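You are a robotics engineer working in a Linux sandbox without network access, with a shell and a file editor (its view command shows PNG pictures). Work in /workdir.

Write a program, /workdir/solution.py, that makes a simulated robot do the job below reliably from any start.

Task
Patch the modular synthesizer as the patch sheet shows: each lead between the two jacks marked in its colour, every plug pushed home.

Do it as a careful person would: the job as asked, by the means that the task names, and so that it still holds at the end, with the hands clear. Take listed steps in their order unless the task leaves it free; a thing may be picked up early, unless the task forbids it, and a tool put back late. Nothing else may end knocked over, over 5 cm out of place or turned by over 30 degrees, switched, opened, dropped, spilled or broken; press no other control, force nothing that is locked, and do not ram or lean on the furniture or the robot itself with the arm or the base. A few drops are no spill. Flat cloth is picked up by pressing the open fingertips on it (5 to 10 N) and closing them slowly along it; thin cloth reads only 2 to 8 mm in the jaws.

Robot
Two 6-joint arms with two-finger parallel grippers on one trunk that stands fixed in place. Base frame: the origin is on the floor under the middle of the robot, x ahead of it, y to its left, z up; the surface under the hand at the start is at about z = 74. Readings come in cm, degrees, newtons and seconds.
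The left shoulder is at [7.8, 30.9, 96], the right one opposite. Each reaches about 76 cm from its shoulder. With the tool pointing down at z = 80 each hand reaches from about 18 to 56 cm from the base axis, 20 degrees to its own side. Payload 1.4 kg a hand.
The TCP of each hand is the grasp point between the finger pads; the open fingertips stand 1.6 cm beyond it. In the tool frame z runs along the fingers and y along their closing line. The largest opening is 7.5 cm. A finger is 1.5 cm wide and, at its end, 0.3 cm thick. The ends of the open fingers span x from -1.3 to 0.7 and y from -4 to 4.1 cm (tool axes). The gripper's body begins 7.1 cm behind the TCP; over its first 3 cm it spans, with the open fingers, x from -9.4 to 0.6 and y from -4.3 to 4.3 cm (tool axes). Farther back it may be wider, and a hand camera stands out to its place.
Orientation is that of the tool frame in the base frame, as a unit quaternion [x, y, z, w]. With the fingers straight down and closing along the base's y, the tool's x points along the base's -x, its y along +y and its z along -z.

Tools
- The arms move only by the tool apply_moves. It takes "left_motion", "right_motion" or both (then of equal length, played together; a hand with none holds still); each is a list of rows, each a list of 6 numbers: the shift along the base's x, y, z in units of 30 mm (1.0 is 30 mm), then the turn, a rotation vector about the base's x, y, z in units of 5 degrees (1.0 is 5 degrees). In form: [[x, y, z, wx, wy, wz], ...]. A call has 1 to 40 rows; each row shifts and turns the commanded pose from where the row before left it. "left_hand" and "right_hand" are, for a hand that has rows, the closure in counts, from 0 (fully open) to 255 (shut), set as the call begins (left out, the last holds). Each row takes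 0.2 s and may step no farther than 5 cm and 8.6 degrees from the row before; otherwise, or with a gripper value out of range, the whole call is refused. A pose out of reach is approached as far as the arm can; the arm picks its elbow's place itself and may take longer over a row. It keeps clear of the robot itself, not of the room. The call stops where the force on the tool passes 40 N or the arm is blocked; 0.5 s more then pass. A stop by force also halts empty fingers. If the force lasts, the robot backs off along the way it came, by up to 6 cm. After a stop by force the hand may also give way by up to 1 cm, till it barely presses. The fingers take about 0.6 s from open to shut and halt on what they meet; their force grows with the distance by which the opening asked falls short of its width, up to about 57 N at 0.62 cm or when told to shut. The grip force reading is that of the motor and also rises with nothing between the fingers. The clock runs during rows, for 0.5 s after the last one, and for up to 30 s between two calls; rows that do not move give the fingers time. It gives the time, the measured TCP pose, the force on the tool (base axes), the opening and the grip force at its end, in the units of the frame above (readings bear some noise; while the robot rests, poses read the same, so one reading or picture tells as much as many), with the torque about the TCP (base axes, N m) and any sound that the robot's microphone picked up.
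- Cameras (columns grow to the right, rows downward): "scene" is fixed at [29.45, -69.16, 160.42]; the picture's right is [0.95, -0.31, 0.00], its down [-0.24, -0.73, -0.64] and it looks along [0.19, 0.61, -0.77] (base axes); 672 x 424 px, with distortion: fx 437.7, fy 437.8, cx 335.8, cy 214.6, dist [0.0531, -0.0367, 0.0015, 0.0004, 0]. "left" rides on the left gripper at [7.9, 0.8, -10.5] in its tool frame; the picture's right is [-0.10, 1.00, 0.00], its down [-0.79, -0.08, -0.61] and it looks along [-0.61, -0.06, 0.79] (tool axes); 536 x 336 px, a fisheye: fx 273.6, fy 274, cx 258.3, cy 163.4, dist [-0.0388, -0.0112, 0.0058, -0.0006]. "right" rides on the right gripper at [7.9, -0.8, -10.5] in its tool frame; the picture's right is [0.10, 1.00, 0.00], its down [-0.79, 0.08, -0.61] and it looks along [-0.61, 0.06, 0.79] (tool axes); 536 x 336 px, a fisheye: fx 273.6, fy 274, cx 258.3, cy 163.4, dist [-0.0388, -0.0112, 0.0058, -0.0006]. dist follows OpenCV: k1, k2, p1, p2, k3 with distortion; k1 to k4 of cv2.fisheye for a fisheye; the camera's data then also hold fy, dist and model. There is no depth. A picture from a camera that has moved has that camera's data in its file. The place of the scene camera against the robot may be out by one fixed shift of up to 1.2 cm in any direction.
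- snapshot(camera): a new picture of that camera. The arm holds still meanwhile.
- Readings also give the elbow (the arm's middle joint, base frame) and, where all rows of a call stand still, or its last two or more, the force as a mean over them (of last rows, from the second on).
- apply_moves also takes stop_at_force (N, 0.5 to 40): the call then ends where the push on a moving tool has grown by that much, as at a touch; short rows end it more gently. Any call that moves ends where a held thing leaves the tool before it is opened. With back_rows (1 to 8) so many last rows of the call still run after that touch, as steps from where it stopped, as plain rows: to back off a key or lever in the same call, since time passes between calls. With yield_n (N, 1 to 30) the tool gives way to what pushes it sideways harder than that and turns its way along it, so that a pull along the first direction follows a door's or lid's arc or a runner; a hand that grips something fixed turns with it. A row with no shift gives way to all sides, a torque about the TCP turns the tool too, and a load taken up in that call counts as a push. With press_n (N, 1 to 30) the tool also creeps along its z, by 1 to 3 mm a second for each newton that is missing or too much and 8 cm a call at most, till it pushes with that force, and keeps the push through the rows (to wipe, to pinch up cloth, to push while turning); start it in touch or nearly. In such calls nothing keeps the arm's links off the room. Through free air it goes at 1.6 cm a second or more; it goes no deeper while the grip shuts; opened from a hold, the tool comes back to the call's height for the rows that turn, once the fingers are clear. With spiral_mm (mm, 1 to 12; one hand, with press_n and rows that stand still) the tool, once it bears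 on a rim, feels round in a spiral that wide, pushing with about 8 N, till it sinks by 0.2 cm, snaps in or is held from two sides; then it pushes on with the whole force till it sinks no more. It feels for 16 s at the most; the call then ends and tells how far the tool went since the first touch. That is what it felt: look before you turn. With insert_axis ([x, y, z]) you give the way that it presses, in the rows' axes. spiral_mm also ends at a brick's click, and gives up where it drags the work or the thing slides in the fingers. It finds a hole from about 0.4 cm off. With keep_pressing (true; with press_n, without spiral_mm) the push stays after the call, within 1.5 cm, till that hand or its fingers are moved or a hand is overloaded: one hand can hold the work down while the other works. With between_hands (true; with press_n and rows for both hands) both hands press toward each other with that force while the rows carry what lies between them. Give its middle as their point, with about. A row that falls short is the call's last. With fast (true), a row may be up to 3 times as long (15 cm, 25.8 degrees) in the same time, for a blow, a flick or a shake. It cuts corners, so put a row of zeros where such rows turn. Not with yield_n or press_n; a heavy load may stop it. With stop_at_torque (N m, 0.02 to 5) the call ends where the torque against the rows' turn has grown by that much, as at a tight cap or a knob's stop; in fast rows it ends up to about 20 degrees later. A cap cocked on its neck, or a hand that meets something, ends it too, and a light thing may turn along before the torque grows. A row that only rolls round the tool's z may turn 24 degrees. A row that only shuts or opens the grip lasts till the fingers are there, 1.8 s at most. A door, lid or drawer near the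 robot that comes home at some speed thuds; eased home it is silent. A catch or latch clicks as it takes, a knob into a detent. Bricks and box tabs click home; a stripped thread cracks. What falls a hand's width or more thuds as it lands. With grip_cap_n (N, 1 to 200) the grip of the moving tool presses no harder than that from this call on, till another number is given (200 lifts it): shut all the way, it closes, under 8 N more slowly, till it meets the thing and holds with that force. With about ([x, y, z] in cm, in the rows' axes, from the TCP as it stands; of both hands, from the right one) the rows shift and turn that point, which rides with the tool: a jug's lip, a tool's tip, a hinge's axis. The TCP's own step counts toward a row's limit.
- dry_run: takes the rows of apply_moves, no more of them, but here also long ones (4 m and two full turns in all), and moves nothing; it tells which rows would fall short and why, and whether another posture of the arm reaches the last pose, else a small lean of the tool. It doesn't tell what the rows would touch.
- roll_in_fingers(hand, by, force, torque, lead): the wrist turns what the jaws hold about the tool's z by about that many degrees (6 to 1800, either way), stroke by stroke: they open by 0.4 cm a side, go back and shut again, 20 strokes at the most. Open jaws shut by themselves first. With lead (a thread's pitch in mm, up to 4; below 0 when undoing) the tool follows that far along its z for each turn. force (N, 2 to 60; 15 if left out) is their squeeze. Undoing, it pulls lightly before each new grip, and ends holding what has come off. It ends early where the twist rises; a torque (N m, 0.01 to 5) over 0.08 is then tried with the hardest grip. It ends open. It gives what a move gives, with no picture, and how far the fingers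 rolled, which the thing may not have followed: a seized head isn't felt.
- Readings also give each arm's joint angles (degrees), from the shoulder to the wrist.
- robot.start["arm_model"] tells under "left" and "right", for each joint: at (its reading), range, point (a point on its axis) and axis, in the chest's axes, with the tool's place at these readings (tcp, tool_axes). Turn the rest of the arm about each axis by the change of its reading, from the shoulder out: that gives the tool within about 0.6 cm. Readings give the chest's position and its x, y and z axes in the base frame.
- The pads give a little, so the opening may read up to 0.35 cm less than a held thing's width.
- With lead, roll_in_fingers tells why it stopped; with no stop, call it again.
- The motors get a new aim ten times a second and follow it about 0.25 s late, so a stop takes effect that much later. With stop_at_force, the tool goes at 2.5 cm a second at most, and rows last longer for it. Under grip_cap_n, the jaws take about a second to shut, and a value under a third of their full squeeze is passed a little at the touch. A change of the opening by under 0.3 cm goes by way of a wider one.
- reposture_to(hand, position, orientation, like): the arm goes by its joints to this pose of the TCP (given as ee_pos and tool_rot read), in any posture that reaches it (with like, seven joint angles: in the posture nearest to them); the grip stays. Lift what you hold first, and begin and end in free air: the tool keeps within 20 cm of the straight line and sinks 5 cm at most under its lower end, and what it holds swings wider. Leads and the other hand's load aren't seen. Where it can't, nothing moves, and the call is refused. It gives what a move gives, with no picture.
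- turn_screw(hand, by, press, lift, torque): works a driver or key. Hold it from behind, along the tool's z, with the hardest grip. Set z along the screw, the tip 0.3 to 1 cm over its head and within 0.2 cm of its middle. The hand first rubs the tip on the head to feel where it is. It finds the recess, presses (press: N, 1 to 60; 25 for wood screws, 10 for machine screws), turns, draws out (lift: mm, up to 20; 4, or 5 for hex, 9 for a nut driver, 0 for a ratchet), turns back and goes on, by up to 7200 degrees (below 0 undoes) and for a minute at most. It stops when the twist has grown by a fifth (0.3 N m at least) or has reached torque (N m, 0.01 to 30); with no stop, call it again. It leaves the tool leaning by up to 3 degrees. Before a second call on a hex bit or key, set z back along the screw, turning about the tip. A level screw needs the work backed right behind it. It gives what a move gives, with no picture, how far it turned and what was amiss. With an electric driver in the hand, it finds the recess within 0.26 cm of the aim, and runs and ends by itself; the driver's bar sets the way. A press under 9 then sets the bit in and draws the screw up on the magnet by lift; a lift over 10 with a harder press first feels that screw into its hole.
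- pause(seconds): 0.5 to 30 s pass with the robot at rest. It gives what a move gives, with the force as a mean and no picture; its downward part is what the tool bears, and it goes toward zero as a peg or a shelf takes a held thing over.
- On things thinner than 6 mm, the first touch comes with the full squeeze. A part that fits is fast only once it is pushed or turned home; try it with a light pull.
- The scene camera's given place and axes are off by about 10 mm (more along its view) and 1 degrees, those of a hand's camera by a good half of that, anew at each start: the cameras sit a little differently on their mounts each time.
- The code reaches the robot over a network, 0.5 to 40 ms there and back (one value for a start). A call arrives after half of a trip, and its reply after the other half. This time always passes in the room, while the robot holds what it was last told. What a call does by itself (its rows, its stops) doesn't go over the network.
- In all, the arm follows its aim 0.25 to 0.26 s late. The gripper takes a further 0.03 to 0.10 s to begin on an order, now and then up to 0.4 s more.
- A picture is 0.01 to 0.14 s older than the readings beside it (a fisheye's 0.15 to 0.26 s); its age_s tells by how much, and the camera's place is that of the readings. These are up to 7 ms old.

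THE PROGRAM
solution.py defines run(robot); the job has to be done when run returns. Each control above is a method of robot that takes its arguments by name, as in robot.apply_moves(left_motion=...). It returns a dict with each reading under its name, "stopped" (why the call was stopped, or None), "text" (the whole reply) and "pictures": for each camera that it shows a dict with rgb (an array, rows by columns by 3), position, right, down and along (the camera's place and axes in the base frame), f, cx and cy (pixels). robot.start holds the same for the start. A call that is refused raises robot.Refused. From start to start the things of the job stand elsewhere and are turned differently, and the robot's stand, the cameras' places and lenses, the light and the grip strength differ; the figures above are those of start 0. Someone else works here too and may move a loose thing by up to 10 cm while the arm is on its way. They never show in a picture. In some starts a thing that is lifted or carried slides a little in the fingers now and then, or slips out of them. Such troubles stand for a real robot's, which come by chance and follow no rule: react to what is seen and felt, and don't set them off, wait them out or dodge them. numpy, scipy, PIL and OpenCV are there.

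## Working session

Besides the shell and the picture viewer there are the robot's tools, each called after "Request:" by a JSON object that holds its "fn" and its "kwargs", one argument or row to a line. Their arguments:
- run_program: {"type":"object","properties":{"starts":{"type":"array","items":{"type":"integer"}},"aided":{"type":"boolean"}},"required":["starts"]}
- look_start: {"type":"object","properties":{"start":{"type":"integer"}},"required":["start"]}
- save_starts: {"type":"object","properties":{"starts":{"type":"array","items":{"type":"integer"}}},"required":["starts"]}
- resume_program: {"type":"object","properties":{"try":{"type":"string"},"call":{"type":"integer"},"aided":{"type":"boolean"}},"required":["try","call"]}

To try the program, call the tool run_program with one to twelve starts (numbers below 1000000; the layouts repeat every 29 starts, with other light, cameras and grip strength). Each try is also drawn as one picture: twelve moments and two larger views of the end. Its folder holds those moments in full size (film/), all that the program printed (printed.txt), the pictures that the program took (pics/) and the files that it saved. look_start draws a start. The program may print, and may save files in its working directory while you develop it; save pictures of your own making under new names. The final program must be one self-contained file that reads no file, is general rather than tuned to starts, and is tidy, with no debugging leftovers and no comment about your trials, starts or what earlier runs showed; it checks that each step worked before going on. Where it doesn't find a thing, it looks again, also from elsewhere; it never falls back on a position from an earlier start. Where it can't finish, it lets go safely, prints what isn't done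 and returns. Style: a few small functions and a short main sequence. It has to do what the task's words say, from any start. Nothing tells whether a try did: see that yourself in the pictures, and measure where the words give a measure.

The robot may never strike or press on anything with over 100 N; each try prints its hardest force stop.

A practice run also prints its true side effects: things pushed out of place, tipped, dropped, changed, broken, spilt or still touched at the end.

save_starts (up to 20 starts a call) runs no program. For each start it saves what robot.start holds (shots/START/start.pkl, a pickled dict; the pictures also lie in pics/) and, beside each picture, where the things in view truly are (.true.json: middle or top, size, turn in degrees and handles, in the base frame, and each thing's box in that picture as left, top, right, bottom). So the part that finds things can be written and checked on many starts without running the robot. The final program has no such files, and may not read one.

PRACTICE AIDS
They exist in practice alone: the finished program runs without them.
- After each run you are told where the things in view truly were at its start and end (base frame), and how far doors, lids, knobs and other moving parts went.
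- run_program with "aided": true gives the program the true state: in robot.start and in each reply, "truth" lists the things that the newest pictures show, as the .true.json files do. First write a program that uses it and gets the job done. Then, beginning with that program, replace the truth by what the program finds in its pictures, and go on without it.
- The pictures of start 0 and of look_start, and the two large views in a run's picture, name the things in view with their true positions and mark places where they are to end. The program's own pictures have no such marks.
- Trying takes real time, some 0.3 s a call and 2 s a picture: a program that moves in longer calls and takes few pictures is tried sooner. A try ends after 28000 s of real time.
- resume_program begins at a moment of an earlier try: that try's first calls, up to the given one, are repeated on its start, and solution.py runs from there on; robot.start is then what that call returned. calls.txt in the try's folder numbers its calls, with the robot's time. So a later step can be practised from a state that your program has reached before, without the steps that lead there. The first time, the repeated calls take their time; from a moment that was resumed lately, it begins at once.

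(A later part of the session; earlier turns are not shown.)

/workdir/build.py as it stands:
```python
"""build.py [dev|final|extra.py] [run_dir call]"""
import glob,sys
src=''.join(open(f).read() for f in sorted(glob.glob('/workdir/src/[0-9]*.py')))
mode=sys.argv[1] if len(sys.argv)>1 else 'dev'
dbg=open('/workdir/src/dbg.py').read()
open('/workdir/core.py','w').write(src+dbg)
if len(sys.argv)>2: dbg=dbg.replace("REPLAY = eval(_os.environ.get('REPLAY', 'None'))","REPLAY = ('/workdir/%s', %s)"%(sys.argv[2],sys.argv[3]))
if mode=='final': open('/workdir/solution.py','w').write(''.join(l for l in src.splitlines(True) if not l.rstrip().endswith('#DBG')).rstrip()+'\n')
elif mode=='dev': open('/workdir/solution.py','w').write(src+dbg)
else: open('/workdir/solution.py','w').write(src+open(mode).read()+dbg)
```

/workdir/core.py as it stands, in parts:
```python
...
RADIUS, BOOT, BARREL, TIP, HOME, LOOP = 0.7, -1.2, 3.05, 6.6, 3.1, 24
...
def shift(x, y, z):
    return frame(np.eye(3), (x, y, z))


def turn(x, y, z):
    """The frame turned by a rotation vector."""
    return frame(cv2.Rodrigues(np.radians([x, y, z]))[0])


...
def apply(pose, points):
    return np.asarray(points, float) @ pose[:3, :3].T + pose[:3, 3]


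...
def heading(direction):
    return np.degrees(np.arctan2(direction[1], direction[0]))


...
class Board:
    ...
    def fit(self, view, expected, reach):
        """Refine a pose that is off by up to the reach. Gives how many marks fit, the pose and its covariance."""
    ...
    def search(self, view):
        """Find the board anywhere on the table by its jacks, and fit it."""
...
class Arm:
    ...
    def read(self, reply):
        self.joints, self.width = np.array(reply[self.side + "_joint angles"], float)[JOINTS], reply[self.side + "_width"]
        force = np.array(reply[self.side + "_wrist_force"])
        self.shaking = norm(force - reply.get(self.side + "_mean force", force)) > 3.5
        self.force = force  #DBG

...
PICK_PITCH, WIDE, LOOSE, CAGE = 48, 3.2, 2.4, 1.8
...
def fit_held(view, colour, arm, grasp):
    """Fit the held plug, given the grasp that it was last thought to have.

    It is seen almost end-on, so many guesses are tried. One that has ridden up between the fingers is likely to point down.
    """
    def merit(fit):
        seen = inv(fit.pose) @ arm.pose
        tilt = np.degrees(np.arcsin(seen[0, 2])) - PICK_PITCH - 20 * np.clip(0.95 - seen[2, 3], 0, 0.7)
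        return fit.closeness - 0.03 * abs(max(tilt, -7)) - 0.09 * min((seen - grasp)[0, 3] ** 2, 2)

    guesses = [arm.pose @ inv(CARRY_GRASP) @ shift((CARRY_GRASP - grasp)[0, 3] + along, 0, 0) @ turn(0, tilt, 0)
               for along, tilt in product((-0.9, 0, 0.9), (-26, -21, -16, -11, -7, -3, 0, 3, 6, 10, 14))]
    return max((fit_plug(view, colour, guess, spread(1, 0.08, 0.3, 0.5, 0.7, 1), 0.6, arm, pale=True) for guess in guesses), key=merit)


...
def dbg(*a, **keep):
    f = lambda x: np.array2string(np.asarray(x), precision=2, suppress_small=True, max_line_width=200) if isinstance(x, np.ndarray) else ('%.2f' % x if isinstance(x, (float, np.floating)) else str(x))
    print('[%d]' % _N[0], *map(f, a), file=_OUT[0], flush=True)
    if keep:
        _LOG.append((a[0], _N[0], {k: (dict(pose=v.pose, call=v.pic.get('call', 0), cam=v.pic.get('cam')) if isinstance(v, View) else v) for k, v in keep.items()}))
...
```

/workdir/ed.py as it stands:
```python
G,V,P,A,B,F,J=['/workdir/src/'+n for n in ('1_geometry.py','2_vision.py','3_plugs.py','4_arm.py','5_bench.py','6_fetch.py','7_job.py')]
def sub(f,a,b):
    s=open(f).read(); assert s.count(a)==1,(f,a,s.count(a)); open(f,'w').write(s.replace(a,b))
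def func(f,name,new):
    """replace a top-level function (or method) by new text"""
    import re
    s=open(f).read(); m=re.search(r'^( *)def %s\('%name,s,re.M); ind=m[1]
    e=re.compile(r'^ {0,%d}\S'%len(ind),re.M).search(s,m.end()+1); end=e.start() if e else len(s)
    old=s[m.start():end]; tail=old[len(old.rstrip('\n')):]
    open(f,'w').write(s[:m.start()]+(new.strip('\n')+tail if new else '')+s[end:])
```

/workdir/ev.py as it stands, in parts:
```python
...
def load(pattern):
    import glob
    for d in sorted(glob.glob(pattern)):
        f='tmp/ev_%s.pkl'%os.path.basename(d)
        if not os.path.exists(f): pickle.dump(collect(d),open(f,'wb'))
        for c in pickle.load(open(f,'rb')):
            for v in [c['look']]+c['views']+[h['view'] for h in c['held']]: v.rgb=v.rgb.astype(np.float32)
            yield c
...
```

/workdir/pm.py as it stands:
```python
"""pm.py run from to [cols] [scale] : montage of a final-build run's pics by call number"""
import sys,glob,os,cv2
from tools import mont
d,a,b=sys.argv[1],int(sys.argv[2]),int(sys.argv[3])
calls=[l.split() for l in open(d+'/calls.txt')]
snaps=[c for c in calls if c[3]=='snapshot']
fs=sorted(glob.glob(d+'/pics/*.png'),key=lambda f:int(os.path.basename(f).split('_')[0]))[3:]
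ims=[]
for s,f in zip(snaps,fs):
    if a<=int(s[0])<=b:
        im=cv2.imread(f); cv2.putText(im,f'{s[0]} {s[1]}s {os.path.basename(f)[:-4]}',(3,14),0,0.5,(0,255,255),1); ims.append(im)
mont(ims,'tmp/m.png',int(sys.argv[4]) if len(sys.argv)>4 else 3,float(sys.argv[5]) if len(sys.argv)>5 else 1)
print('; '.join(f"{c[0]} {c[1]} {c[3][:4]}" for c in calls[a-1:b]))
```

```bash
cd /workdir && python3 - <<'E'
from ed import *
sub(J,'''    It is seen almost end-on, so many guesses are tried. One that has ridden up between the fingers is likely to point down.
''','''    It is seen almost end-on, so many guesses are tried. One that is held high or far forward is likely to point down.
''')
sub(J,'''        tilt = np.degrees(np.arcsin(seen[0, 2])) - PICK_PITCH - 20 * np.clip(0.95 - seen[2, 3], 0, 0.7)
        return fit.closeness - 0.03 * abs(max(tilt, -7)) - 0.09 * min((seen - grasp)[0, 3] ** 2, 2)
''','''        likely = PICK_PITCH + 0.7 + 20 * np.clip(0.95 - seen[2, 3], 0, 0.7) + 1.5 * max(seen[0, 3] - 1, 0)
        tilt = np.degrees(np.arcsin(seen[0, 2])) - likely
        return fit.closeness - 0.03 * abs(max(tilt, -7)) - 0.06 * min((seen - grasp)[0, 3] ** 2, 1)
''')
sub(J,"product((-0.9, 0, 0.9), (-26,","product((-1.8, -0.9, 0, 0.9), (-26,")
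E
cat > t89.py <<'E'
"""where the second plug of each lead lies after the first is in"""
from core import *
import glob,re,pickle,sys
rows=[]
for d in sorted(sum((glob.glob(g) for g in sys.argv[2:]),[])):
    L=open(d+'/dbg.txt').read(); log=pickle.load(open(d+'/log.pkl','rb'))
    panel=[l[2]['panel'] for l in log if l[0]=='panel'][-1]; yaw=heading(panel[:,0])+90
    c=sys.argv[1]; m=re.search(r'\[(\d+)\] HOME %s (\d+)'%c,L); pl=eval(re.search(r'places (.*)',L)[1])[c]
    p=re.search(r'plan \[([^\]]*)\] (\S+) (.*)',L[m.end():]); first=[x for x in re.finditer(r'plan \[([^\]]*)\] (\S+) (.*)',L[:m.start()])][-1]
    tries=len(re.findall(r'\] try',L[first.end():m.start()]))
    n=int(d.split('start')[1]); rows.append((n%29,'%-14s panel x %.0f y %5.1f yaw %5.1f'%(d[5:],*panel[:2,3],yaw),'start',pl,'jack',m[2],'tries',tries,'2nd at',np.round([float(x) for x in p[1].split()],1),'skew %.0f'%(float(p[2])-yaw),p[3][:40] or 'RELAY'))
for r in sorted(rows,key=lambda r:r[0]): print(*r)
E
python3 build.py dev; python3 t89.py yellow 'runs/029*' 'runs/03[023]*'
```

```text
2 029_start89    panel x 30 y  14.4 yaw  -4.4 start [[9.0, 24.0], [8.0, 29.0]] jack 2 tries 1 2nd at [ 9.1 28.4 75.6] skew 31 [(267, 'left', 4, 0, (0, -15))]
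2 032_start205   panel x 31 y  14.4 yaw  -5.1 start [[9.0, 24.0], [8.0, 28.0]] jack 2 tries 1 2nd at [ 6.  26.4 75.6] skew 26 [(231, 'left', 4, 0, (0, 0))]
2 033_start234   panel x 31 y  14.4 yaw  -4.9 start [[9.0, 24.0], [8.0, 29.0]] jack 2 tries 1 2nd at [ 5.8 26.4 75.6] skew 24 [(231, 'left', 4, 0, (0, 0))]
3 033_start235   panel x 34 y  24.3 yaw   5.4 start [[6.0, 23.0], [7.0, 28.0]] jack 2 tries 1 2nd at [ 7.6 27.3 75.6] skew 26 [(241, 'left', 4, 0, (0, 0))]
6 029_start93    panel x 33 y  25.6 yaw  -2.3 start [[3.0, 23.0], [3.0, 28.0]] jack 2 tries 1 2nd at [ 4.2 27.1 75.6] skew 28 [(233, 'left', 4, 0, (0, 0))]
6 033_start238   panel x 33 y  25.6 yaw  -2.8 start [[3.0, 23.0], [3.0, 28.0]] jack 2 tries 1 2nd at [ 4.3 28.3 75.6] skew 31 [(243, 'left', 4, 0, (0, 0))]
7 030_start94    panel x 48 y  20.1 yaw  -3.2 start [[-1.0, 23.0], [-1.0, 27.0]] jack 2 tries 1 2nd at [ 0.1 25.6 75.6] skew 36 [(219, 'left', 4, 0, (0, 0))]
7 032_start210   panel x 47 y  18.4 yaw   1.0 start [[-1.0, 23.0], [-1.0, 27.0]] jack 2 tries 1 2nd at [ 1.1 27.7 75.6] skew 31 [(236, 'left', 4, 0, (0, 0))]
7 032_start94    panel x 48 y  20.1 yaw  -3.2 start [[-1.0, 23.0], [-1.0, 27.0]] jack 2 tries 1 2nd at [ 1.  27.7 75.6] skew 33 [(236, 'left', 4, 0, (0, 0))]
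7 033_start239   panel x 48 y  20.1 yaw  -3.0 start [[-1.0, 23.0], [-1.0, 27.0]] jack 2 tries 1 2nd at [ 1.  27.8 75.6] skew 34 [(237, 'left', 4, 0, (0, 0))]
7 033_start268   panel x 48 y  20.1 yaw  -3.0 start [[-1.0, 23.0], [-1.0, 27.0]] jack 2 tries 1 2nd at [-0.2 26.  75.6] skew 33 [(223, 'left', 4, 0, (0, 0))]
8 029_start8     panel x 39 y  20.2 yaw  -3.4 start [[2.0, 23.0], [2.0, 27.0]] jack 2 tries 6 2nd at [ 3.  26.3 75.6] skew 27 [(226, 'left', 4, 0, (0, 0))]
8 033_start240   panel x 39 y  20.2 yaw  -3.6 start [[2.0, 23.0], [2.0, 27.0]] jack 2 tries 1 2nd at [ 3.  26.9 75.6] skew 31 [(231, 'left', 4, 0, (0, 0))]
9 029_start9     panel x 44 y  14.0 yaw  -0.6 start [[3.0, 24.0], [3.0, 28.0]] jack 2 tries 1 2nd at [ 4.3 27.8 75.6] skew 30 [(239, 'left', 4, 0, (0, 0))]
9 030_start38    panel x 44 y  13.9 yaw  -0.7 start [[3.0, 24.0], [3.0, 28.0]] jack 2 tries 1 2nd at [ 0.7 25.3 75.6] skew 32 [(227, 'left', 4, 0, (-5, 0))]
10 032_start213   panel x 47 y  -7.7 yaw  -1.0 start [[5.0, 23.0], [5.0, 28.0]] jack 2 tries 1 2nd at [ 5.9 27.6 75.6] skew 29 [(270, 'left', 4, -30, (0, 0))]
10 033_start242   panel x 47 y  -7.4 yaw  -0.5 start [[5.0, 23.0], [5.0, 28.0]] jack 2 tries 1 2nd at [ 1.5 24.5 75.6] skew 28 [(248, 'left', 4, -30, (0, -8))]
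11 029_start11    panel x 42 y   4.1 yaw   4.3 start [[4.0, 24.0], [4.0, 28.0]] jack 2 tries 1 2nd at [ 5.  27.4 75.6] skew 27 [(237, 'left', 4, 0, (0, 0))]
12 029_start12    panel x 47 y  20.6 yaw   4.8 start [[3.0, 24.0], [3.0, 28.0]] jack 2 tries 1 2nd at [ 3.5 26.7 75.6] skew 29 [(235, 'left', 4, -5, (0, 0))]
12 030_start41    panel x 47 y  20.8 yaw   5.5 start [[3.0, 24.0], [3.0, 28.0]] jack 2 tries 1 2nd at [ 3.8 27.2 75.6] skew 26 [(239, 'left', 4, -5, (0, 0))]
12 032_start41    panel x 47 y  20.8 yaw   5.5 start [[3.0, 24.0], [3.0, 28.0]] jack 2 tries 1 2nd at [ 4.  27.1 75.6] skew 33 [(239, 'left', 4, -5, (0, 0))]
14 029_start14    panel x 41 y   4.8 yaw  -0.5 start [[3.0, 23.0], [3.0, 27.0]] jack 2 tries 1 2nd at [ 1.9 25.  75.6] skew 33 [(230, 'left', 4, 0, (0, -15))]
15 030_start15    panel x 39 y   4.1 yaw  -2.3 start [[4.0, 23.0], [4.0, 27.0]] jack 2 tries 1 2nd at [ 5.1 27.  75.6] skew 29 [(234, 'left', 4, 0, (0, 0))]
16 029_start16    panel x 41 y  18.8 yaw  -2.5 start [[7.0, 23.0], [7.0, 27.0]] jack 2 tries 1 2nd at [ 1.7 23.2 75.6] skew 26 [(231, 'left', 4, 0, (0, -30))]
17 030_start104   panel x 49 y  15.2 yaw   8.3 start [[4.0, 24.0], [4.0, 28.0]] jack 2 tries 1 2nd at [ 5.2 27.7 75.6] skew 31 [(249, 'left', 4, -10, (0, 0))]
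17 032_start104   panel x 49 y  15.1 yaw   8.3 start [[4.0, 24.0], [4.0, 28.0]] jack 2 tries 1 2nd at [ 6.2 25.2 75.6] skew 23 [(242, 'left', 4, -10, (-5, 0))]
17 033_start249   panel x 49 y  15.1 yaw   8.0 start [[4.0, 24.0], [4.0, 28.0]] jack 2 tries 1 2nd at [ 4.5 26.8 75.6] skew 29 [(242, 'left', 4, -10, (0, 0))]
18 029_start18    panel x 36 y  13.8 yaw   0.6 start [[8.0, 24.0], [8.0, 28.0]] jack 2 tries 1 2nd at [ 4.2 24.3 75.6] skew 22 [(227, 'left', 4, 0, (0, -15))]
19 030_start19    panel x 39 y   3.0 yaw  -1.1 start [[4.0, 24.0], [4.0, 28.0]] jack 2 tries 1 2nd at [ 0.8 24.5 75.6] skew 29 [(221, 'left', 4, 0, (-5, 0))]
20 029_start20    panel x 47 y  17.5 yaw   3.1 start [[5.0, 24.0], [5.0, 28.0]] jack 2 tries 1 2nd at [ 6.4 27.3 75.6] skew 28 [(238, 'left', 4, 0, (0, 0))]
20 032_start223   panel x 47 y  17.5 yaw   2.8 start [[5.0, 24.0], [5.0, 28.0]] jack 2 tries 1 2nd at [ 5.9 27.  75.6] skew 26 [(235, 'left', 4, 0, (0, 0))]
20 033_start252   panel x 47 y  17.5 yaw   2.8 start [[5.0, 24.0], [5.0, 28.0]] jack 2 tries 1 2nd at [ 6.2 26.9 75.6] skew 26 [(235, 'left', 4, 0, (0, 0))]
21 030_start21    panel x 41 y  13.1 yaw  -5.7 start [[2.0, 23.0], [2.0, 27.0]] jack 2 tries 1 2nd at [ 3.1 26.9 75.6] skew 31 [(231, 'left', 4, 0, (0, 0))]
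22 029_start22    panel x 37 y  25.3 yaw   2.8 start [[8.0, 23.0], [9.0, 27.0]] jack 2 tries 1 2nd at [ 9.2 26.8 75.6] skew 22 [(255, 'left', 4, 0, (0, -15))]
23 030_start23    panel x 39 y  25.9 yaw  -4.9 start [[4.0, 23.0], [3.0, 28.0]] jack 2 tries 1 2nd at [ 4.7 24.4 75.6] skew 24 [(228, 'left', 4, 0, (0, -15))]
24 030_start24    panel x 37 y  16.5 yaw  -0.9 start [[6.0, 23.0], [6.0, 27.0]] jack 2 tries 1 2nd at [ 6.7 23.2 75.6] skew 17 [(232, 'left', 4, 0, (-5, -15))]
24 032_start24    panel x 37 y  16.4 yaw  -1.1 start [[6.0, 23.0], [6.0, 27.0]] jack 2 tries 1 2nd at [ 6.8 26.2 75.6] skew 24 [(230, 'left', 4, 0, (0, 0))]
25 029_start25    panel x 49 y   8.9 yaw   6.5 start [[3.0, 24.0], [3.0, 28.0]] jack 2 tries 1 2nd at [ 4.9 28.3 75.6] skew 29 [(258, 'left', 4, -15, (0, 0))]
25 032_start228   panel x 49 y   9.0 yaw   6.9 start [[3.0, 24.0], [3.0, 28.0]] jack 2 tries 1 2nd at [ 4.4 27.3 75.6] skew 31 [(250, 'left', 4, -15, (0, 0))]
25 033_start257   panel x 49 y   8.9 yaw   7.1 start [[3.0, 24.0], [3.0, 28.0]] jack 2 tries 1 2nd at [ 1.3 24.4 75.6] skew 26 [(232, 'left', 4, -15, (0, -8))]
26 030_start26    panel x 47 y  10.8 yaw  -1.4 start [[1.0, 24.0], [1.0, 28.0]] jack 2 tries 1 2nd at [ 2.7 28.5 75.6] skew 36 [(253, 'left', 4, -10, (0, 0))]
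26 032_start229   panel x 47 y  10.8 yaw  -1.1 start [[1.0, 23.0], [1.0, 28.0]] jack 2 tries 1 2nd at [ 1.9 27.5 75.6] skew 35 [(245, 'left', 4, -10, (0, 0))]
26 033_start258   panel x 47 y  10.5 yaw  -1.9 start [[1.0, 24.0], [1.0, 28.0]] jack 2 tries 1 2nd at [ 2.1 27.1 75.6] skew 34 [(242, 'left', 4, -10, (0, 0))]
27 030_start27    panel x 45 y  25.3 yaw  -3.5 start [[-3.0, 23.0], [-4.0, 27.0]] jack 2 tries 1 2nd at [-2.5 26.  75.6] skew 38 [(223, 'left', 4, 0, (0, 0))]
27 032_start230   panel x 45 y  25.1 yaw  -4.2 start [[-3.0, 23.0], [-4.0, 27.0]] jack 2 tries 1 2nd at [ 1.5 21.3 75.6] skew 18 [(236, 'left', 4, 0, (-10, -30))]
27 033_start259   panel x 45 y  25.0 yaw  -4.4 start [[-3.0, 23.0], [-4.0, 27.0]] jack 2 tries 1 2nd at [-1.7 27.9 75.6] skew 38 [(238, 'left', 4, 0, (0, 0))]
28 030_start28    panel x 39 y  24.9 yaw  -1.4 start [[3.0, 23.0], [4.0, 28.0]] jack 2 tries 1 2nd at [ 4.7 27.2 75.6] skew 29 [(235, 'left', 4, 0, (0, 0))]
28 032_start202   panel x 39 y  24.9 yaw  -1.3 start [[4.0, 23.0], [4.0, 28.0]] jack 2 tries 1 2nd at [ 2.  25.6 75.6] skew 31 [(230, 'left', 4, 0, (-5, 0))]
```

```bash
cd /workdir && cat > t90.py <<'E'
from core import *
import glob,re,pickle,sys
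for d in sys.argv[1:]:
    d='runs/'+d; L=open(d+'/dbg.txt').read(); log=pickle.load(open(d+'/log.pkl','rb'))
    panel=[l[2]['panel'] for l in log if l[0]=='panel'][-1]; yaw=heading(panel[:,0])+90; lev=shift(*panel[:2,3],0)@turn(0,0,yaw)
    m=int(re.search(r'\[(\d+)\] HOME yellow',L)[1]); print(d,'home at',m,'held at',re.findall(r'\[(\d+)\] held',L)[:3]); last=None
    for l in log:
        if l[0]=='truth' and 12<l[1]<m+4:
            ps=sorted([t for t in l[2] if t['name']=='yellow plug'],key=lambda t:-t['centre'][1]); ld=[t for t in l[2] if t['name']=='yellow patch lead']
            s=' | '.join('%s %d'%(apply(inv(lev),t['centre']).round(1),t['yaw']+90-yaw) for t in ps)+(' lead %s %s'%(np.round(ld[0]['centre'],1),np.round(ld[0].get('size',0),0)) if ld else '')
            if s!=last: print('  ',l[1],s)
            last=s
E
python3 t90.py 033_start242 033_start257 029_start16 032_start230 030_start24 033_start252 2>&1 | cut -c1-170
```

```text
runs/033_start242 home at 49 held at ['24', '26', '31']
   13 [ 7.5 29.5 75.6] 1 | [ 7.7 25.3 75.6] 1 lead [40.4 19.6 75.2] 0
   21 [ 7.6 29.5 75.6] 1 | [ 7.7 25.3 75.6] 1 lead [40.4 19.6 75.2] 0
   22 [ 7.6 29.5 75.6] 1 | [ 7.8 25.1 75.6] -6 lead [40.5 19.8 75.3] 0
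   23 [ 3.4 27.7 75.6] 33 | [-4.7  8.5 87.1] 13 lead [35.9  8.1 81.4] 0
   25 [ 3.4 27.6 75.6] 33 | [-2.4  8.5 83.4] 14 lead [36.5  7.9 79.2] 0
   27 [ 3.4 27.6 75.6] 33 | [-2.3  8.7 83.2] 14 lead [36.5  8.  79.1] 0
   28 [ 3.4 27.6 75.6] 33 | [-2.3  8.8 82.9] 14 lead [36.4  8.  79.1] 0
   29 [ 3.4 27.6 75.6] 33 | [-1.9  8.6 82.9] 14 lead [36.6  7.9 79. ] 0
   30 [ 3.4 27.6 75.6] 32 | [-1.5  8.7 82.3] 14 lead [36.7  8.  78.9] 0
   33 [ 3.5 27.5 75.6] 32 | [-1.4  8.8 82.3] 16 lead [36.8  8.1 78.9] 0
   34 [ 3.4 27.6 75.6] 30 | [-1.6  9.  82.2] 14 lead [36.4  8.6 78.8] 0
   35 [ 3.5 27.5 75.6] 30 | [-1.5  8.8 82.3] 18 lead [36.5  8.3 78.7] 0
   36 [ 3.5 27.5 75.6] 30 | [-1.4  8.7 82.1] 18 lead [36.5  8.3 78.7] 0
   37 [ 3.5 27.5 75.6] 30 | [-1.1  8.7 81.8] 18 lead [36.6  8.2 78.6] 0
   38 [ 3.5 27.5 75.6] 30 | [-1.   8.7 81.6] 18 lead [36.7  8.2 78.6] 0
   41 [ 3.5 27.5 75.6] 30 | [-1.   8.7 81.6] 19 lead [36.8  8.2 78.6] 0
   42 [ 3.5 27.5 75.6] 30 | [-0.8  8.8 81.7] 18 lead [37.   8.  78.7] 0
   43 [ 3.5 27.5 75.6] 30 | [-0.8  8.8 81.7] 18 lead [37.   8.1 78.8] 0
   44 [ 3.5 27.5 75.6] 30 | [-0.8  8.8 81.7] 19 lead [37.   8.  78.8] 0
   45 [ 3.5 27.5 75.6] 30 | [-0.7  8.8 81.5] 19 lead [37.1  8.  78.7] 0
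   46 [ 3.5 27.5 75.6] 30 | [-0.1  8.8 80.7] 19 lead [37.3  8.  78.5] 0
runs/033_start257 home at 39 held at ['24', '26', '29']
   13 [ 5.4 28.4 75.6] -7 | [ 4.9 24.2 75.6] -7 lead [36.5 35.6 75.2] 0
   22 [ 5.4 28.4 75.6] -7 | [ 4.9 24.3 75.6] -7 lead [36.5 35.6 75.2] 0
   23 [ 2.8 27.1 75.6] 30 | [-4.8  7.7 87.1] 4 lead [35.7 22.3 81.5] 0
   25 [ 3.  26.7 75.6] 28 | [-3.   7.6 83.5] 4 lead [36.  22.2 79.2] 0
   27 [ 3.2 26.  75.6] 26 | [-2.8  7.6 83.4] 5 lead [36.1 22.  79.2] 0
   28 [ 3.2 26.  75.6] 26 | [-2.1  7.6 82.3] 4 lead [36.3 22.1 78.9] 0
   31 [ 3.2 26.  75.6] 26 | [-2.   7.6 82.4] 5 lead [36.5 22.  79. ] 0
   33 [ 3.2 26.  75.6] 25 | [-2.   7.6 82.3] 7 lead [36.4 22.  78.9] 0
   34 [ 3.2 26.  75.6] 25 | [-1.6  7.6 81.7] 7 lead [36.6 22.  78.8] 0
   35 [ 3.2 26.  75.6] 25 | [-1.4  7.5 81.5] 7 lead [36.7 22.  78.7] 0
   36 [ 3.2 26.  75.6] 25 | [-1.1  7.6 81. ] 7 lead [36.8 22.  78.6] 0
   37 [ 3.2 26.  75.6] 25 | [-0.8  7.6 80.7] 7 lead [36.9 22.  78.5] 0
runs/029_start16 home at 40 held at ['24', '26', '28']
   13 [ 8.8 29.3 75.6] 2 | [ 9.  25.1 75.6] 2 lead [36.5 45.6 75.2] 0
   22 [ 8.8 29.3 75.6] 2 | [ 9.  25.3 75.6] 2 lead [36.5 45.6 75.2] 0
   23 [ 2.8 26.3 75.6] 30 | [-5.2  8.4 87.5] 8 lead [29.5 34.4 81.7] 0
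   25 [ 2.9 26.2 75.6] 30 | [-3.5  8.7 83.3] 9 lead [29.7 34.3 79.2] 0
   27 [ 2.9 26.2 75.6] 29 | [-3.1  8.8 82.9] 9 lead [29.9 34.4 79.1] 0
   29 [ 2.9 26.2 75.6] 28 | [-2.5  8.6 82.3] 8 lead [30.  34.3 78.9] 0
   32 [ 2.9 26.1 75.6] 28 | [-2.4  8.8 82.3] 13 lead [30.1 34.4 78.9] 0
   34 [ 2.9 26.1 75.6] 28 | [-2.4  8.7 82.3] 13 lead [30.2 34.3 78.9] 0
   35 [ 2.9 26.1 75.6] 28 | [-2.   8.7 81.7] 13 lead [30.3 34.3 78.7] 0
   36 [ 2.9 26.1 75.6] 28 | [-1.8  8.8 81.5] 13 lead [30.4 34.2 78.7] 0
   37 [ 2.9 26.1 75.6] 28 | [-1.5  8.8 81.1] 13 lead [30.5 34.2 78.6] 0
   38 [ 2.9 26.1 75.6] 28 | [-1.2  8.8 80.7] 13 lead [30.6 34.2 78.4] 0
   40 [ 2.9 26.1 75.6] 28 | [-1.2  8.8 80.7] 13 lead [30.6 34.2 78.5] 0
runs/032_start230 home at 49 held at ['32', '34', '38']
   13 [-1.2 27.6 75.6] 4 | [-0.9 23.4 75.6] 4 lead [31.5 50.6 75.2] 0
   31 [ 3.5 22.8 75.6] 22 | [-4.9  7.5 87.2] 0 lead [34.1 39.3 81.5] 0
   32 [ 3.5 22.8 75.6] 22 | [-4.9  7.5 87.2] 0 lead [34.1 39.2 81.5] 0
   33 [ 3.6 22.7 75.6] 21 | [-2.7  7.6 83.4] 0 lead [34.7 39.  79.2] 0
   35 [ 3.6 22.7 75.6] 21 | [-3.1  7.4 83.1] 0 lead [34.5 39.1 79.1] 0
   36 [ 3.6 22.7 75.6] 20 | [-2.8  7.5 83.1] 1 lead [34.6 39.1 79.1] 0
   37 [ 3.6 22.7 75.6] 18 | [-2.1  7.6 82.3] 1 lead [34.8 39.2 78.9] 0
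   40 [ 3.6 22.6 75.6] 18 | [-2.1  7.6 82.3] 1 lead [34.9 39.2 78.9] 0
   42 [ 3.6 22.6 75.6] 18 | [-2.1  7.6 82.3] 0 lead [34.9 39.2 78.8] 0
   43 [ 3.6 22.6 75.6] 18 | [-1.6  7.6 81.7] 0 lead [35.  39.2 78.7] 0
   44 [ 3.6 22.6 75.6] 18 | [-1.5  7.6 81.6] 0 lead [35.1 39.2 78.6] 0
   45 [ 3.6 22.6 75.6] 18 | [-1.4  7.7 81.5] 0 lead [35.1 39.2 78.6] 0
   46 [ 3.6 22.5 75.6] 18 | [-1.1  7.6 81. ] 0 lead [35.2 39.1 78.5] 0
   47 [ 3.6 22.5 75.6] 18 | [-0.8  7.6 80.7] 0 lead [35.3 39.1 78.4] 0
   49 [ 3.6 22.5 75.6] 18 | [-0.8  7.6 80.7] 0 lead [35.4 39.1 78.4] 0
runs/030_start24 home at 42 held at ['24', '26', '33']
   13 [ 8.3 26.4 75.6] 0 | [ 8.3 22.2 75.6] 0 lead [31.5 40.6 75.2] 0
   22 [ 8.3 26.4 75.6] 0 | [ 8.5 21.8 75.6] -16 lead [31.7 41.  75.3] 0
   23 [ 8.7 23.8 75.6] 20 | [-5.5  6.2 87. ] -4 lead [28.8 31.3 81.3] 0
   25 [ 8.7 23.6 75.6] 21 | [-2.9  6.4 83.4] -3 lead [29.3 31.2 79.2] 0
   27 [ 8.7 23.6 75.6] 20 | [-3.2  6.7 83.3] -3 lead [29.1 31.5 79.2] 0
   28 [ 8.7 23.6 75.6] 20 | [-3.2  6.7 83.3] -2 lead [29.1 31.5 79.2] 0
   29 [ 8.7 23.7 75.6] 19 | [-2.8  6.6 83.2] -2 lead [29.2 31.5 79.2] 0
   31 [ 8.7 23.7 75.6] 19 | [-2.9  6.6 83.2] -2 lead [29.2 31.5 79.2] 0
   32 [ 8.7 23.7 75.6] 15 | [-2.2  6.6 82.3] -2 lead [29.3 31.8 78.9] 0
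   37 [ 8.7 23.5 75.6] 15 | [-2.2  6.6 82.3] -1 lead [29.3 31.9 78.8] 0
   38 [ 8.7 23.5 75.6] 17 | [-1.8  6.6 81.7] -1 lead [29.4 31.8 78.6] 0
   39 [ 8.7 23.5 75.6] 17 | [-1.4  6.6 81.2] -1 lead [29.6 31.8 78.5] 0
   40 [ 8.7 23.5 75.6] 17 | [-1.   6.6 80.7] -1 lead [29.6 31.8 78.4] 0
   42 [ 8.7 23.5 75.6] 17 | [-1.   6.6 80.7] -1 lead [29.7 31.8 78.4] 0
runs/033_start252 home at 38 held at ['24', '26', '29']
   13 [ 5.5 29.9 75.6] -2 | [ 5.3 25.7 75.6] -2 lead [36.9 45.6 75.2] 0
   22 [ 5.5 29.9 75.6] -2 | [ 5.3 25.6 75.6] -2 lead [36.9 45.6 75.2] 0
   23 [ 5.9 30.4 75.6] 38 | [-5.7  8.4 87. ] 5 lead [36.9 34.4 81.2] 0
   25 [ 5.9 30.3 75.6] 33 | [-3.8  8.5 83.3] 6 lead [36.9 34.7 79.1] 0
   27 [ 5.9 30.3 75.6] 33 | [-3.6  8.7 83.2] 6 lead [37.  34.8 79.1] 0
   28 [ 5.8 30.4 75.6] 28 | [-2.9  8.6 82.3] 6 lead [37.  35.1 78.8] 0
   31 [ 5.9 30.3 75.6] 28 | [-2.8  8.7 82.4] 6 lead [37.1 35.2 78.8] 0
   33 [ 5.9 30.2 75.6] 28 | [-2.8  8.7 82.4] 8 lead [37.1 35.2 78.8] 0
   34 [ 5.9 30.2 75.6] 28 | [-2.3  8.8 81.7] 8 lead [37.2 35.1 78.6] 0
   35 [ 5.9 30.2 75.6] 28 | [-1.9  8.8 81.1] 8 lead [37.4 35.1 78.5] 0
   36 [ 5.9 30.2 75.6] 31 | [-1.6  8.8 80.7] 8 lead [37.5 35.1 78.3] 0
   38 [ 5.9 30.2 75.6] 31 | [-1.6  8.8 80.7] 8 lead [37.5 35.1 78.4] 0
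```

```bash
cd /workdir && python3 t89.py blue 'runs/029*' 'runs/03[023]*' | awk '{print}' | sed 's/start \[\[.*\]\] //' | cut -c1-150; python3 pm.py runs/034_start301 17 45 3 0.8
```

```text
2 029_start89    panel x 30 y  14.4 yaw  -4.4 jack 13 tries 1 2nd at [  7.  -24.8  75.6] skew -30 [(328, 'left', 9, 0, (0, 15)), (379, 'ri
2 032_start205   panel x 31 y  14.4 yaw  -5.1 jack 13 tries 1 2nd at [  6.7 -24.6  75.6] skew -32 [(337, 'left', 9, 0, (5, 15)), (388, 'ri
2 033_start234   panel x 31 y  14.4 yaw  -4.9 jack 13 tries 1 2nd at [  6.8 -24.8  75.6] skew -29 [(328, 'left', 9, 0, (0, 15)), (379, 'ri
3 033_start235   panel x 34 y  24.3 yaw   5.4 jack 13 tries 1 2nd at [  3.6 -26.9  75.6] skew -39 [(336, 'left', 9, 0, (0, 8))]
6 029_start93    panel x 33 y  25.6 yaw  -2.3 jack 13 tries 1 2nd at [  2.4 -23.   75.6] skew -32 [(328, 'left', 9, 0, (0, 30))]
6 033_start238   panel x 33 y  25.6 yaw  -2.8 jack 13 tries 1 2nd at [  3.  -22.9  75.6] skew -34 []
7 030_start94    panel x 48 y  20.1 yaw  -3.2 jack 13 tries 1 2nd at [  2.  -27.1  75.6] skew -41 [(330, 'left', 9, 0, (0, 0))]
7 032_start210   panel x 47 y  18.4 yaw   1.0 jack 13 tries 1 2nd at [  1.1 -23.4  75.6] skew -38 [(332, 'left', 9, 0, (0, 30))]
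7 032_start94    panel x 48 y  20.1 yaw  -3.2 jack 13 tries 1 2nd at [ -5.9 -18.3  74.7] skew -55 []
7 033_start239   panel x 48 y  20.1 yaw  -3.0 jack 13 tries 1 2nd at [  2.1 -26.8  75.6] skew -37 [(328, 'left', 9, 0, (0, 0))]
7 033_start268   panel x 48 y  20.1 yaw  -3.0 jack 13 tries 1 2nd at [  2.3 -27.6  75.6] skew -39 [(335, 'left', 9, 0, (0, 0))]
8 029_start8     panel x 39 y  20.2 yaw  -3.4 jack 13 tries 1 2nd at [  3.8 -25.8  75.6] skew -31 [(320, 'left', 9, 0, (0, 0))]
8 033_start240   panel x 39 y  20.2 yaw  -3.6 jack 13 tries 1 2nd at [  5.9 -27.5  75.6] skew -29 [(334, 'left', 9, 0, (0, 0))]
9 029_start9     panel x 44 y  14.0 yaw  -0.6 jack 13 tries 1 2nd at [  5.2 -28.4  75.6] skew -41 [(355, 'left', 9, 0, (0, 15))]
9 030_start38    panel x 44 y  13.9 yaw  -0.7 jack 13 tries 1 2nd at [  5.  -28.3  75.6] skew -37 [(350, 'left', 9, 0, (5, 0))]
10 032_start213   panel x 47 y  -7.7 yaw  -1.0 jack 13 tries 1 2nd at [  3.9 -25.7  75.6] skew -30 [(375, 'right', 9, 50, (5, 0))]
10 033_start242   panel x 47 y  -7.4 yaw  -0.5 jack 13 tries 1 2nd at [  1.7 -23.4  75.6] skew -30 [(370, 'right', 9, 50, (0, 22))]
11 029_start11    panel x 42 y   4.1 yaw   4.3 jack 13 tries 1 2nd at [  1.6 -27.5  75.6] skew -44 [(369, 'right', 9, 40, (0, 0))]
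12 029_start12    panel x 47 y  20.6 yaw   4.8 jack 13 tries 1 2nd at [ -0.4 -25.7  75.6] skew -16 [(321, 'left', 9, 0, (0, 0))]
12 030_start41    panel x 47 y  20.8 yaw   5.5 jack 13 tries 1 2nd at [  0.1 -26.7  75.6] skew -40 [(328, 'left', 9, 0, (0, 0))]
12 032_start41    panel x 47 y  20.8 yaw   5.5 jack 13 tries 1 2nd at [ -0.  -27.6  75.6] skew -42 [(336, 'left', 9, 0, (0, 0))]
14 029_start14    panel x 41 y   4.8 yaw  -0.5 jack 13 tries 1 2nd at [  2.4 -26.9  75.6] skew -31 [(328, 'left', 9, 0, (0, 0)), (369, 'rig
15 030_start15    panel x 39 y   4.1 yaw  -2.3 jack 13 tries 1 2nd at [  3.3 -23.6  75.6] skew -30 [(369, 'right', 9, 40, (0, 30))]
16 029_start16    panel x 41 y  18.8 yaw  -2.5 jack 13 tries 1 2nd at [  2.6 -23.2  75.6] skew -30 [(330, 'left', 9, 0, (0, 30))]
17 030_start104   panel x 49 y  15.2 yaw   8.3 jack 13 tries 1 2nd at [ -0.9 -24.   75.6] skew -38 [(333, 'left', 9, -10, (0, 15))]
17 032_start104   panel x 49 y  15.1 yaw   8.3 jack 13 tries 1 2nd at [ -2.6 -26.   75.6] skew -46 [(351, 'left', 9, -10, (0, 15))]
17 033_start249   panel x 49 y  15.1 yaw   8.0 jack 13 tries 1 2nd at [ -2.5 -25.8  75.6] skew -49 [(341, 'left', 9, -10, (0, 8))]
18 029_start18    panel x 36 y  13.8 yaw   0.6 jack 13 tries 1 2nd at [  2.7 -23.5  75.6] skew -30 [(337, 'left', 9, 0, (10, 15)), (388, 'r
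19 030_start19    panel x 39 y   3.0 yaw  -1.1 jack 13 tries 1 2nd at [  2.3 -24.1  75.6] skew -26 [(362, 'right', 9, 45, (0, 15))]
20 029_start20    panel x 47 y  17.5 yaw   3.1 jack 13 tries 1 2nd at [  0.2 -26.5  75.6] skew -43 [(347, 'left', 9, -10, (5, 0))]
20 032_start223   panel x 47 y  17.5 yaw   2.8 jack 13 tries 1 2nd at [  0.1 -26.9  75.6] skew -45 [(340, 'left', 9, 0, (5, 0))]
20 033_start252   panel x 47 y  17.5 yaw   2.8 jack 13 tries 1 2nd at [  0.2 -26.5  75.6] skew -43 [(334, 'left', 9, 0, (0, 8))]
21 030_start21    panel x 41 y  13.1 yaw  -5.7 jack 13 tries 1 2nd at [  5.6 -26.8  75.6] skew -32 [(328, 'left', 9, 0, (0, 0))]
22 029_start22    panel x 37 y  25.3 yaw   2.8 jack 13 tries 1 2nd at [  2.7 -23.5  75.6] skew -32 [(332, 'left', 9, 0, (0, 30))]
23 030_start23    panel x 39 y  25.9 yaw  -4.9 jack 13 tries 1 2nd at [  5.5 -25.1  75.6] skew -27 [(329, 'left', 9, 0, (0, 15))]
24 030_start24    panel x 37 y  16.5 yaw  -0.9 jack 13 tries 1 2nd at [  6.6 -27.6  75.6] skew -29 [(335, 'left', 9, 0, (0, 0))]
24 032_start24    panel x 37 y  16.4 yaw  -1.1 jack 13 tries 1 2nd at [  7.5 -27.5  75.6] skew -38 [(349, 'left', 9, 0, (0, 15))]
25 029_start25    panel x 49 y   8.9 yaw   6.5 jack 13 tries 1 2nd at [ -2.  -26.2  75.6] skew -44 [(356, 'left', 9, -20, (5, 0))]
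25 032_start228   panel x 49 y   9.0 yaw   6.9 jack 13 tries 1 2nd at [ -3.2 -26.5  75.6] skew -47 []
25 033_start257   panel x 49 y   8.9 yaw   7.1 jack 13 tries 1 2nd at [ -2.  -27.1  75.6] skew -50 []
26 030_start26    panel x 47 y  10.8 yaw  -1.4 jack 13 tries 1 2nd at [  3.2 -24.4  75.6] skew -30 []
26 032_start229   panel x 47 y  10.8 yaw  -1.1 jack 13 tries 1 2nd at [  4.3 -27.4  75.6] skew -43 []
26 033_start258   panel x 47 y  10.5 yaw  -1.9 jack 13 tries 1 2nd at [  3.2 -27.1  75.6] skew -35 [(349, 'left', 9, 0, (0, 0))]
27 030_start27    panel x 45 y  25.3 yaw  -3.5 jack 13 tries 1 2nd at [  2.2 -28.8  75.6] skew -43 [(344, 'left', 9, 0, (0, 0))]
27 032_start230   panel x 45 y  25.1 yaw  -4.2 jack 13 tries 1 2nd at [  2.4 -28.7  75.6] skew -42 [(343, 'left', 9, 0, (0, 0))]
27 033_start259   panel x 45 y  25.0 yaw  -4.4 jack 13 tries 1 2nd at [  1.6 -28.   75.6] skew -43 [(338, 'left', 9, 0, (0, 0))]
28 030_start28    panel x 39 y  24.9 yaw  -1.4 jack 13 tries 1 2nd at [  1.5 -24.1  75.6] skew -32 [(322, 'left', 9, 0, (0, 15))]
28 032_start202   panel x 39 y  24.9 yaw  -1.3 jack 13 tries 1 2nd at [  2.  -23.5  75.6] skew -33 [(332, 'left', 9, 0, (0, 30))]
17 46.4 appl; 18 46.4 snap; 19 48.7 appl; 20 48.7 snap; 21 51.6 appl; 22 52.9 appl; 23 54.4 appl; 24 60.7 appl; 25 60.7 snap; 26 64.0 appl; 27 64.0 snap; 28 67.1 appl; 29 67.1 snap; 30 69.5 appl; 31 71.0 appl; 32 73.5 appl; 33 75.0 appl; 34 76.5 appl; 35 77.8 appl; 36 78.9 appl; 37 80.2 appl; 38 81.7 appl; 39 84.4 appl; 40 87.1 appl; 41 87.1 snap; 42 91.9 appl; 43 91.9 snap; 44 94.0 appl; 45 94.0 snap
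```

View /workdir/tmp/m.png

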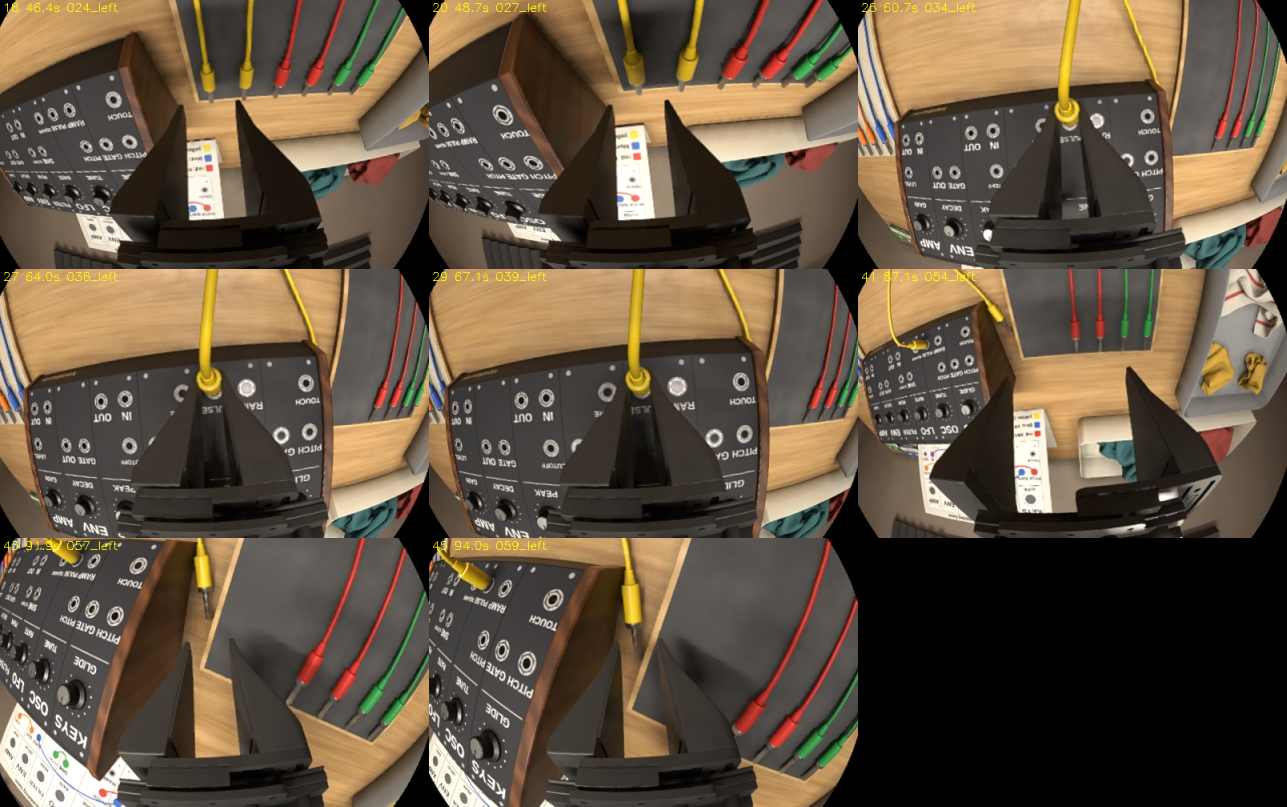

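```bash
cd /workdir && python3 pm.py runs/034_start308 70 200 5 0.56; ls runs/034_start308/film
```

```text
70 134.4 appl; 71 135.9 appl; 72 137.4 appl; 73 140.2 appl; 74 143.2 appl; 75 143.3 snap; 76 145.2 appl; 77 146.8 appl; 78 150.9 appl; 79 152.7 appl; 80 154.0 appl; 81 155.6 appl; 82 163.1 appl; 83 164.7 appl; 84 168.8 appl; 85 170.6 appl; 86 171.9 appl; 87 173.4 appl; 88 176.2 appl; 89 179.4 appl; 90 182.7 appl; 91 182.8 snap; 92 187.1 appl; 93 187.2 snap; 94 189.3 appl; 95 189.3 snap; 96 192.1 appl; 97 193.4 appl; 98 195.0 appl; 99 201.5 appl; 100 201.6 snap; 101 204.5 appl; 102 204.6 snap; 103 207.1 appl; 104 209.0 appl; 105 209.0 snap; 106 211.6 appl; 107 213.1 appl; 108 215.9 appl; 109 217.4 appl; 110 219.2 appl; 111 220.5 appl; 112 221.8 appl; 113 223.4 appl; 114 224.7 appl; 115 227.5 appl; 116 229.8 appl; 117 229.8 snap; 118 234.9 appl; 119 234.9 snap; 120 237.2 appl; 121 237.2 snap; 122 239.9 appl; 123 241.3 appl; 124 242.8 appl; 125 251.4 appl; 126 252.3 appl; 127 252.4 snap; 128 255.7 appl; 129 255.7 snap; 130 258.4 appl; 131 259.6 appl; 132 260.7 appl; 133 261.8 appl; 134 263.9 appl; 135 263.9 snap; 136 268.2 appl; 137 268.2 snap; 138 271.1 appl; 139 272.6 appl; 140 275.4 appl; 141 276.9 appl; 142 278.8 appl; 143 280.2 appl; 144 281.5 appl; 145 283.1 appl; 146 284.6 appl; 147 287.3 appl; 148 290.6 appl; 149 290.6 snap; 150 292.8 appl; 151 294.3 appl; 152 298.5 appl; 153 300.6 appl; 154 302.6 appl; 155 308.7 appl; 156 316.5 appl; 157 318.0 appl; 158 322.2 appl; 159 323.7 appl; 160 325.2 appl; 161 328.0 appl; 162 328.7 repo; 163 333.3 appl; 164 336.6 appl; 165 336.7 snap; 166 339.6 appl; 167 339.6 snap; 168 343.4 appl; 169 343.4 snap; 170 345.4 appl; 171 347.0 appl; 172 351.1 appl; 173 352.7 appl; 174 354.0 appl; 175 355.5 appl; 176 361.9 appl; 177 363.4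 appl; 178 367.6 appl; 179 369.2 appl; 180 370.5 appl; 181 372.9 appl; 182 375.6 appl; 183 379.9 appl; 184 383.2 appl; 185 383.3 snap; 186 387.4 appl; 187 395.2 appl; 188 395.2 snap; 189 397.5 appl; 190 397.5 snap; 191 400.3 appl; 192 401.9 appl; 193 403.4 appl; 194 410.2 appl; 195 410.2 snap; 196 413.5 appl; 197 413.5 snap; 198 416.1 appl; 199 417.2 appl; 200 418.4 appl
00_0s.png
01_50s.png
02_74s.png
03_115s.png
04_143s.png
05_205s.png
06_256s.png
07_362s.png
08_460s.png
09_640s.png
10_752s.png
11_839s.png
```

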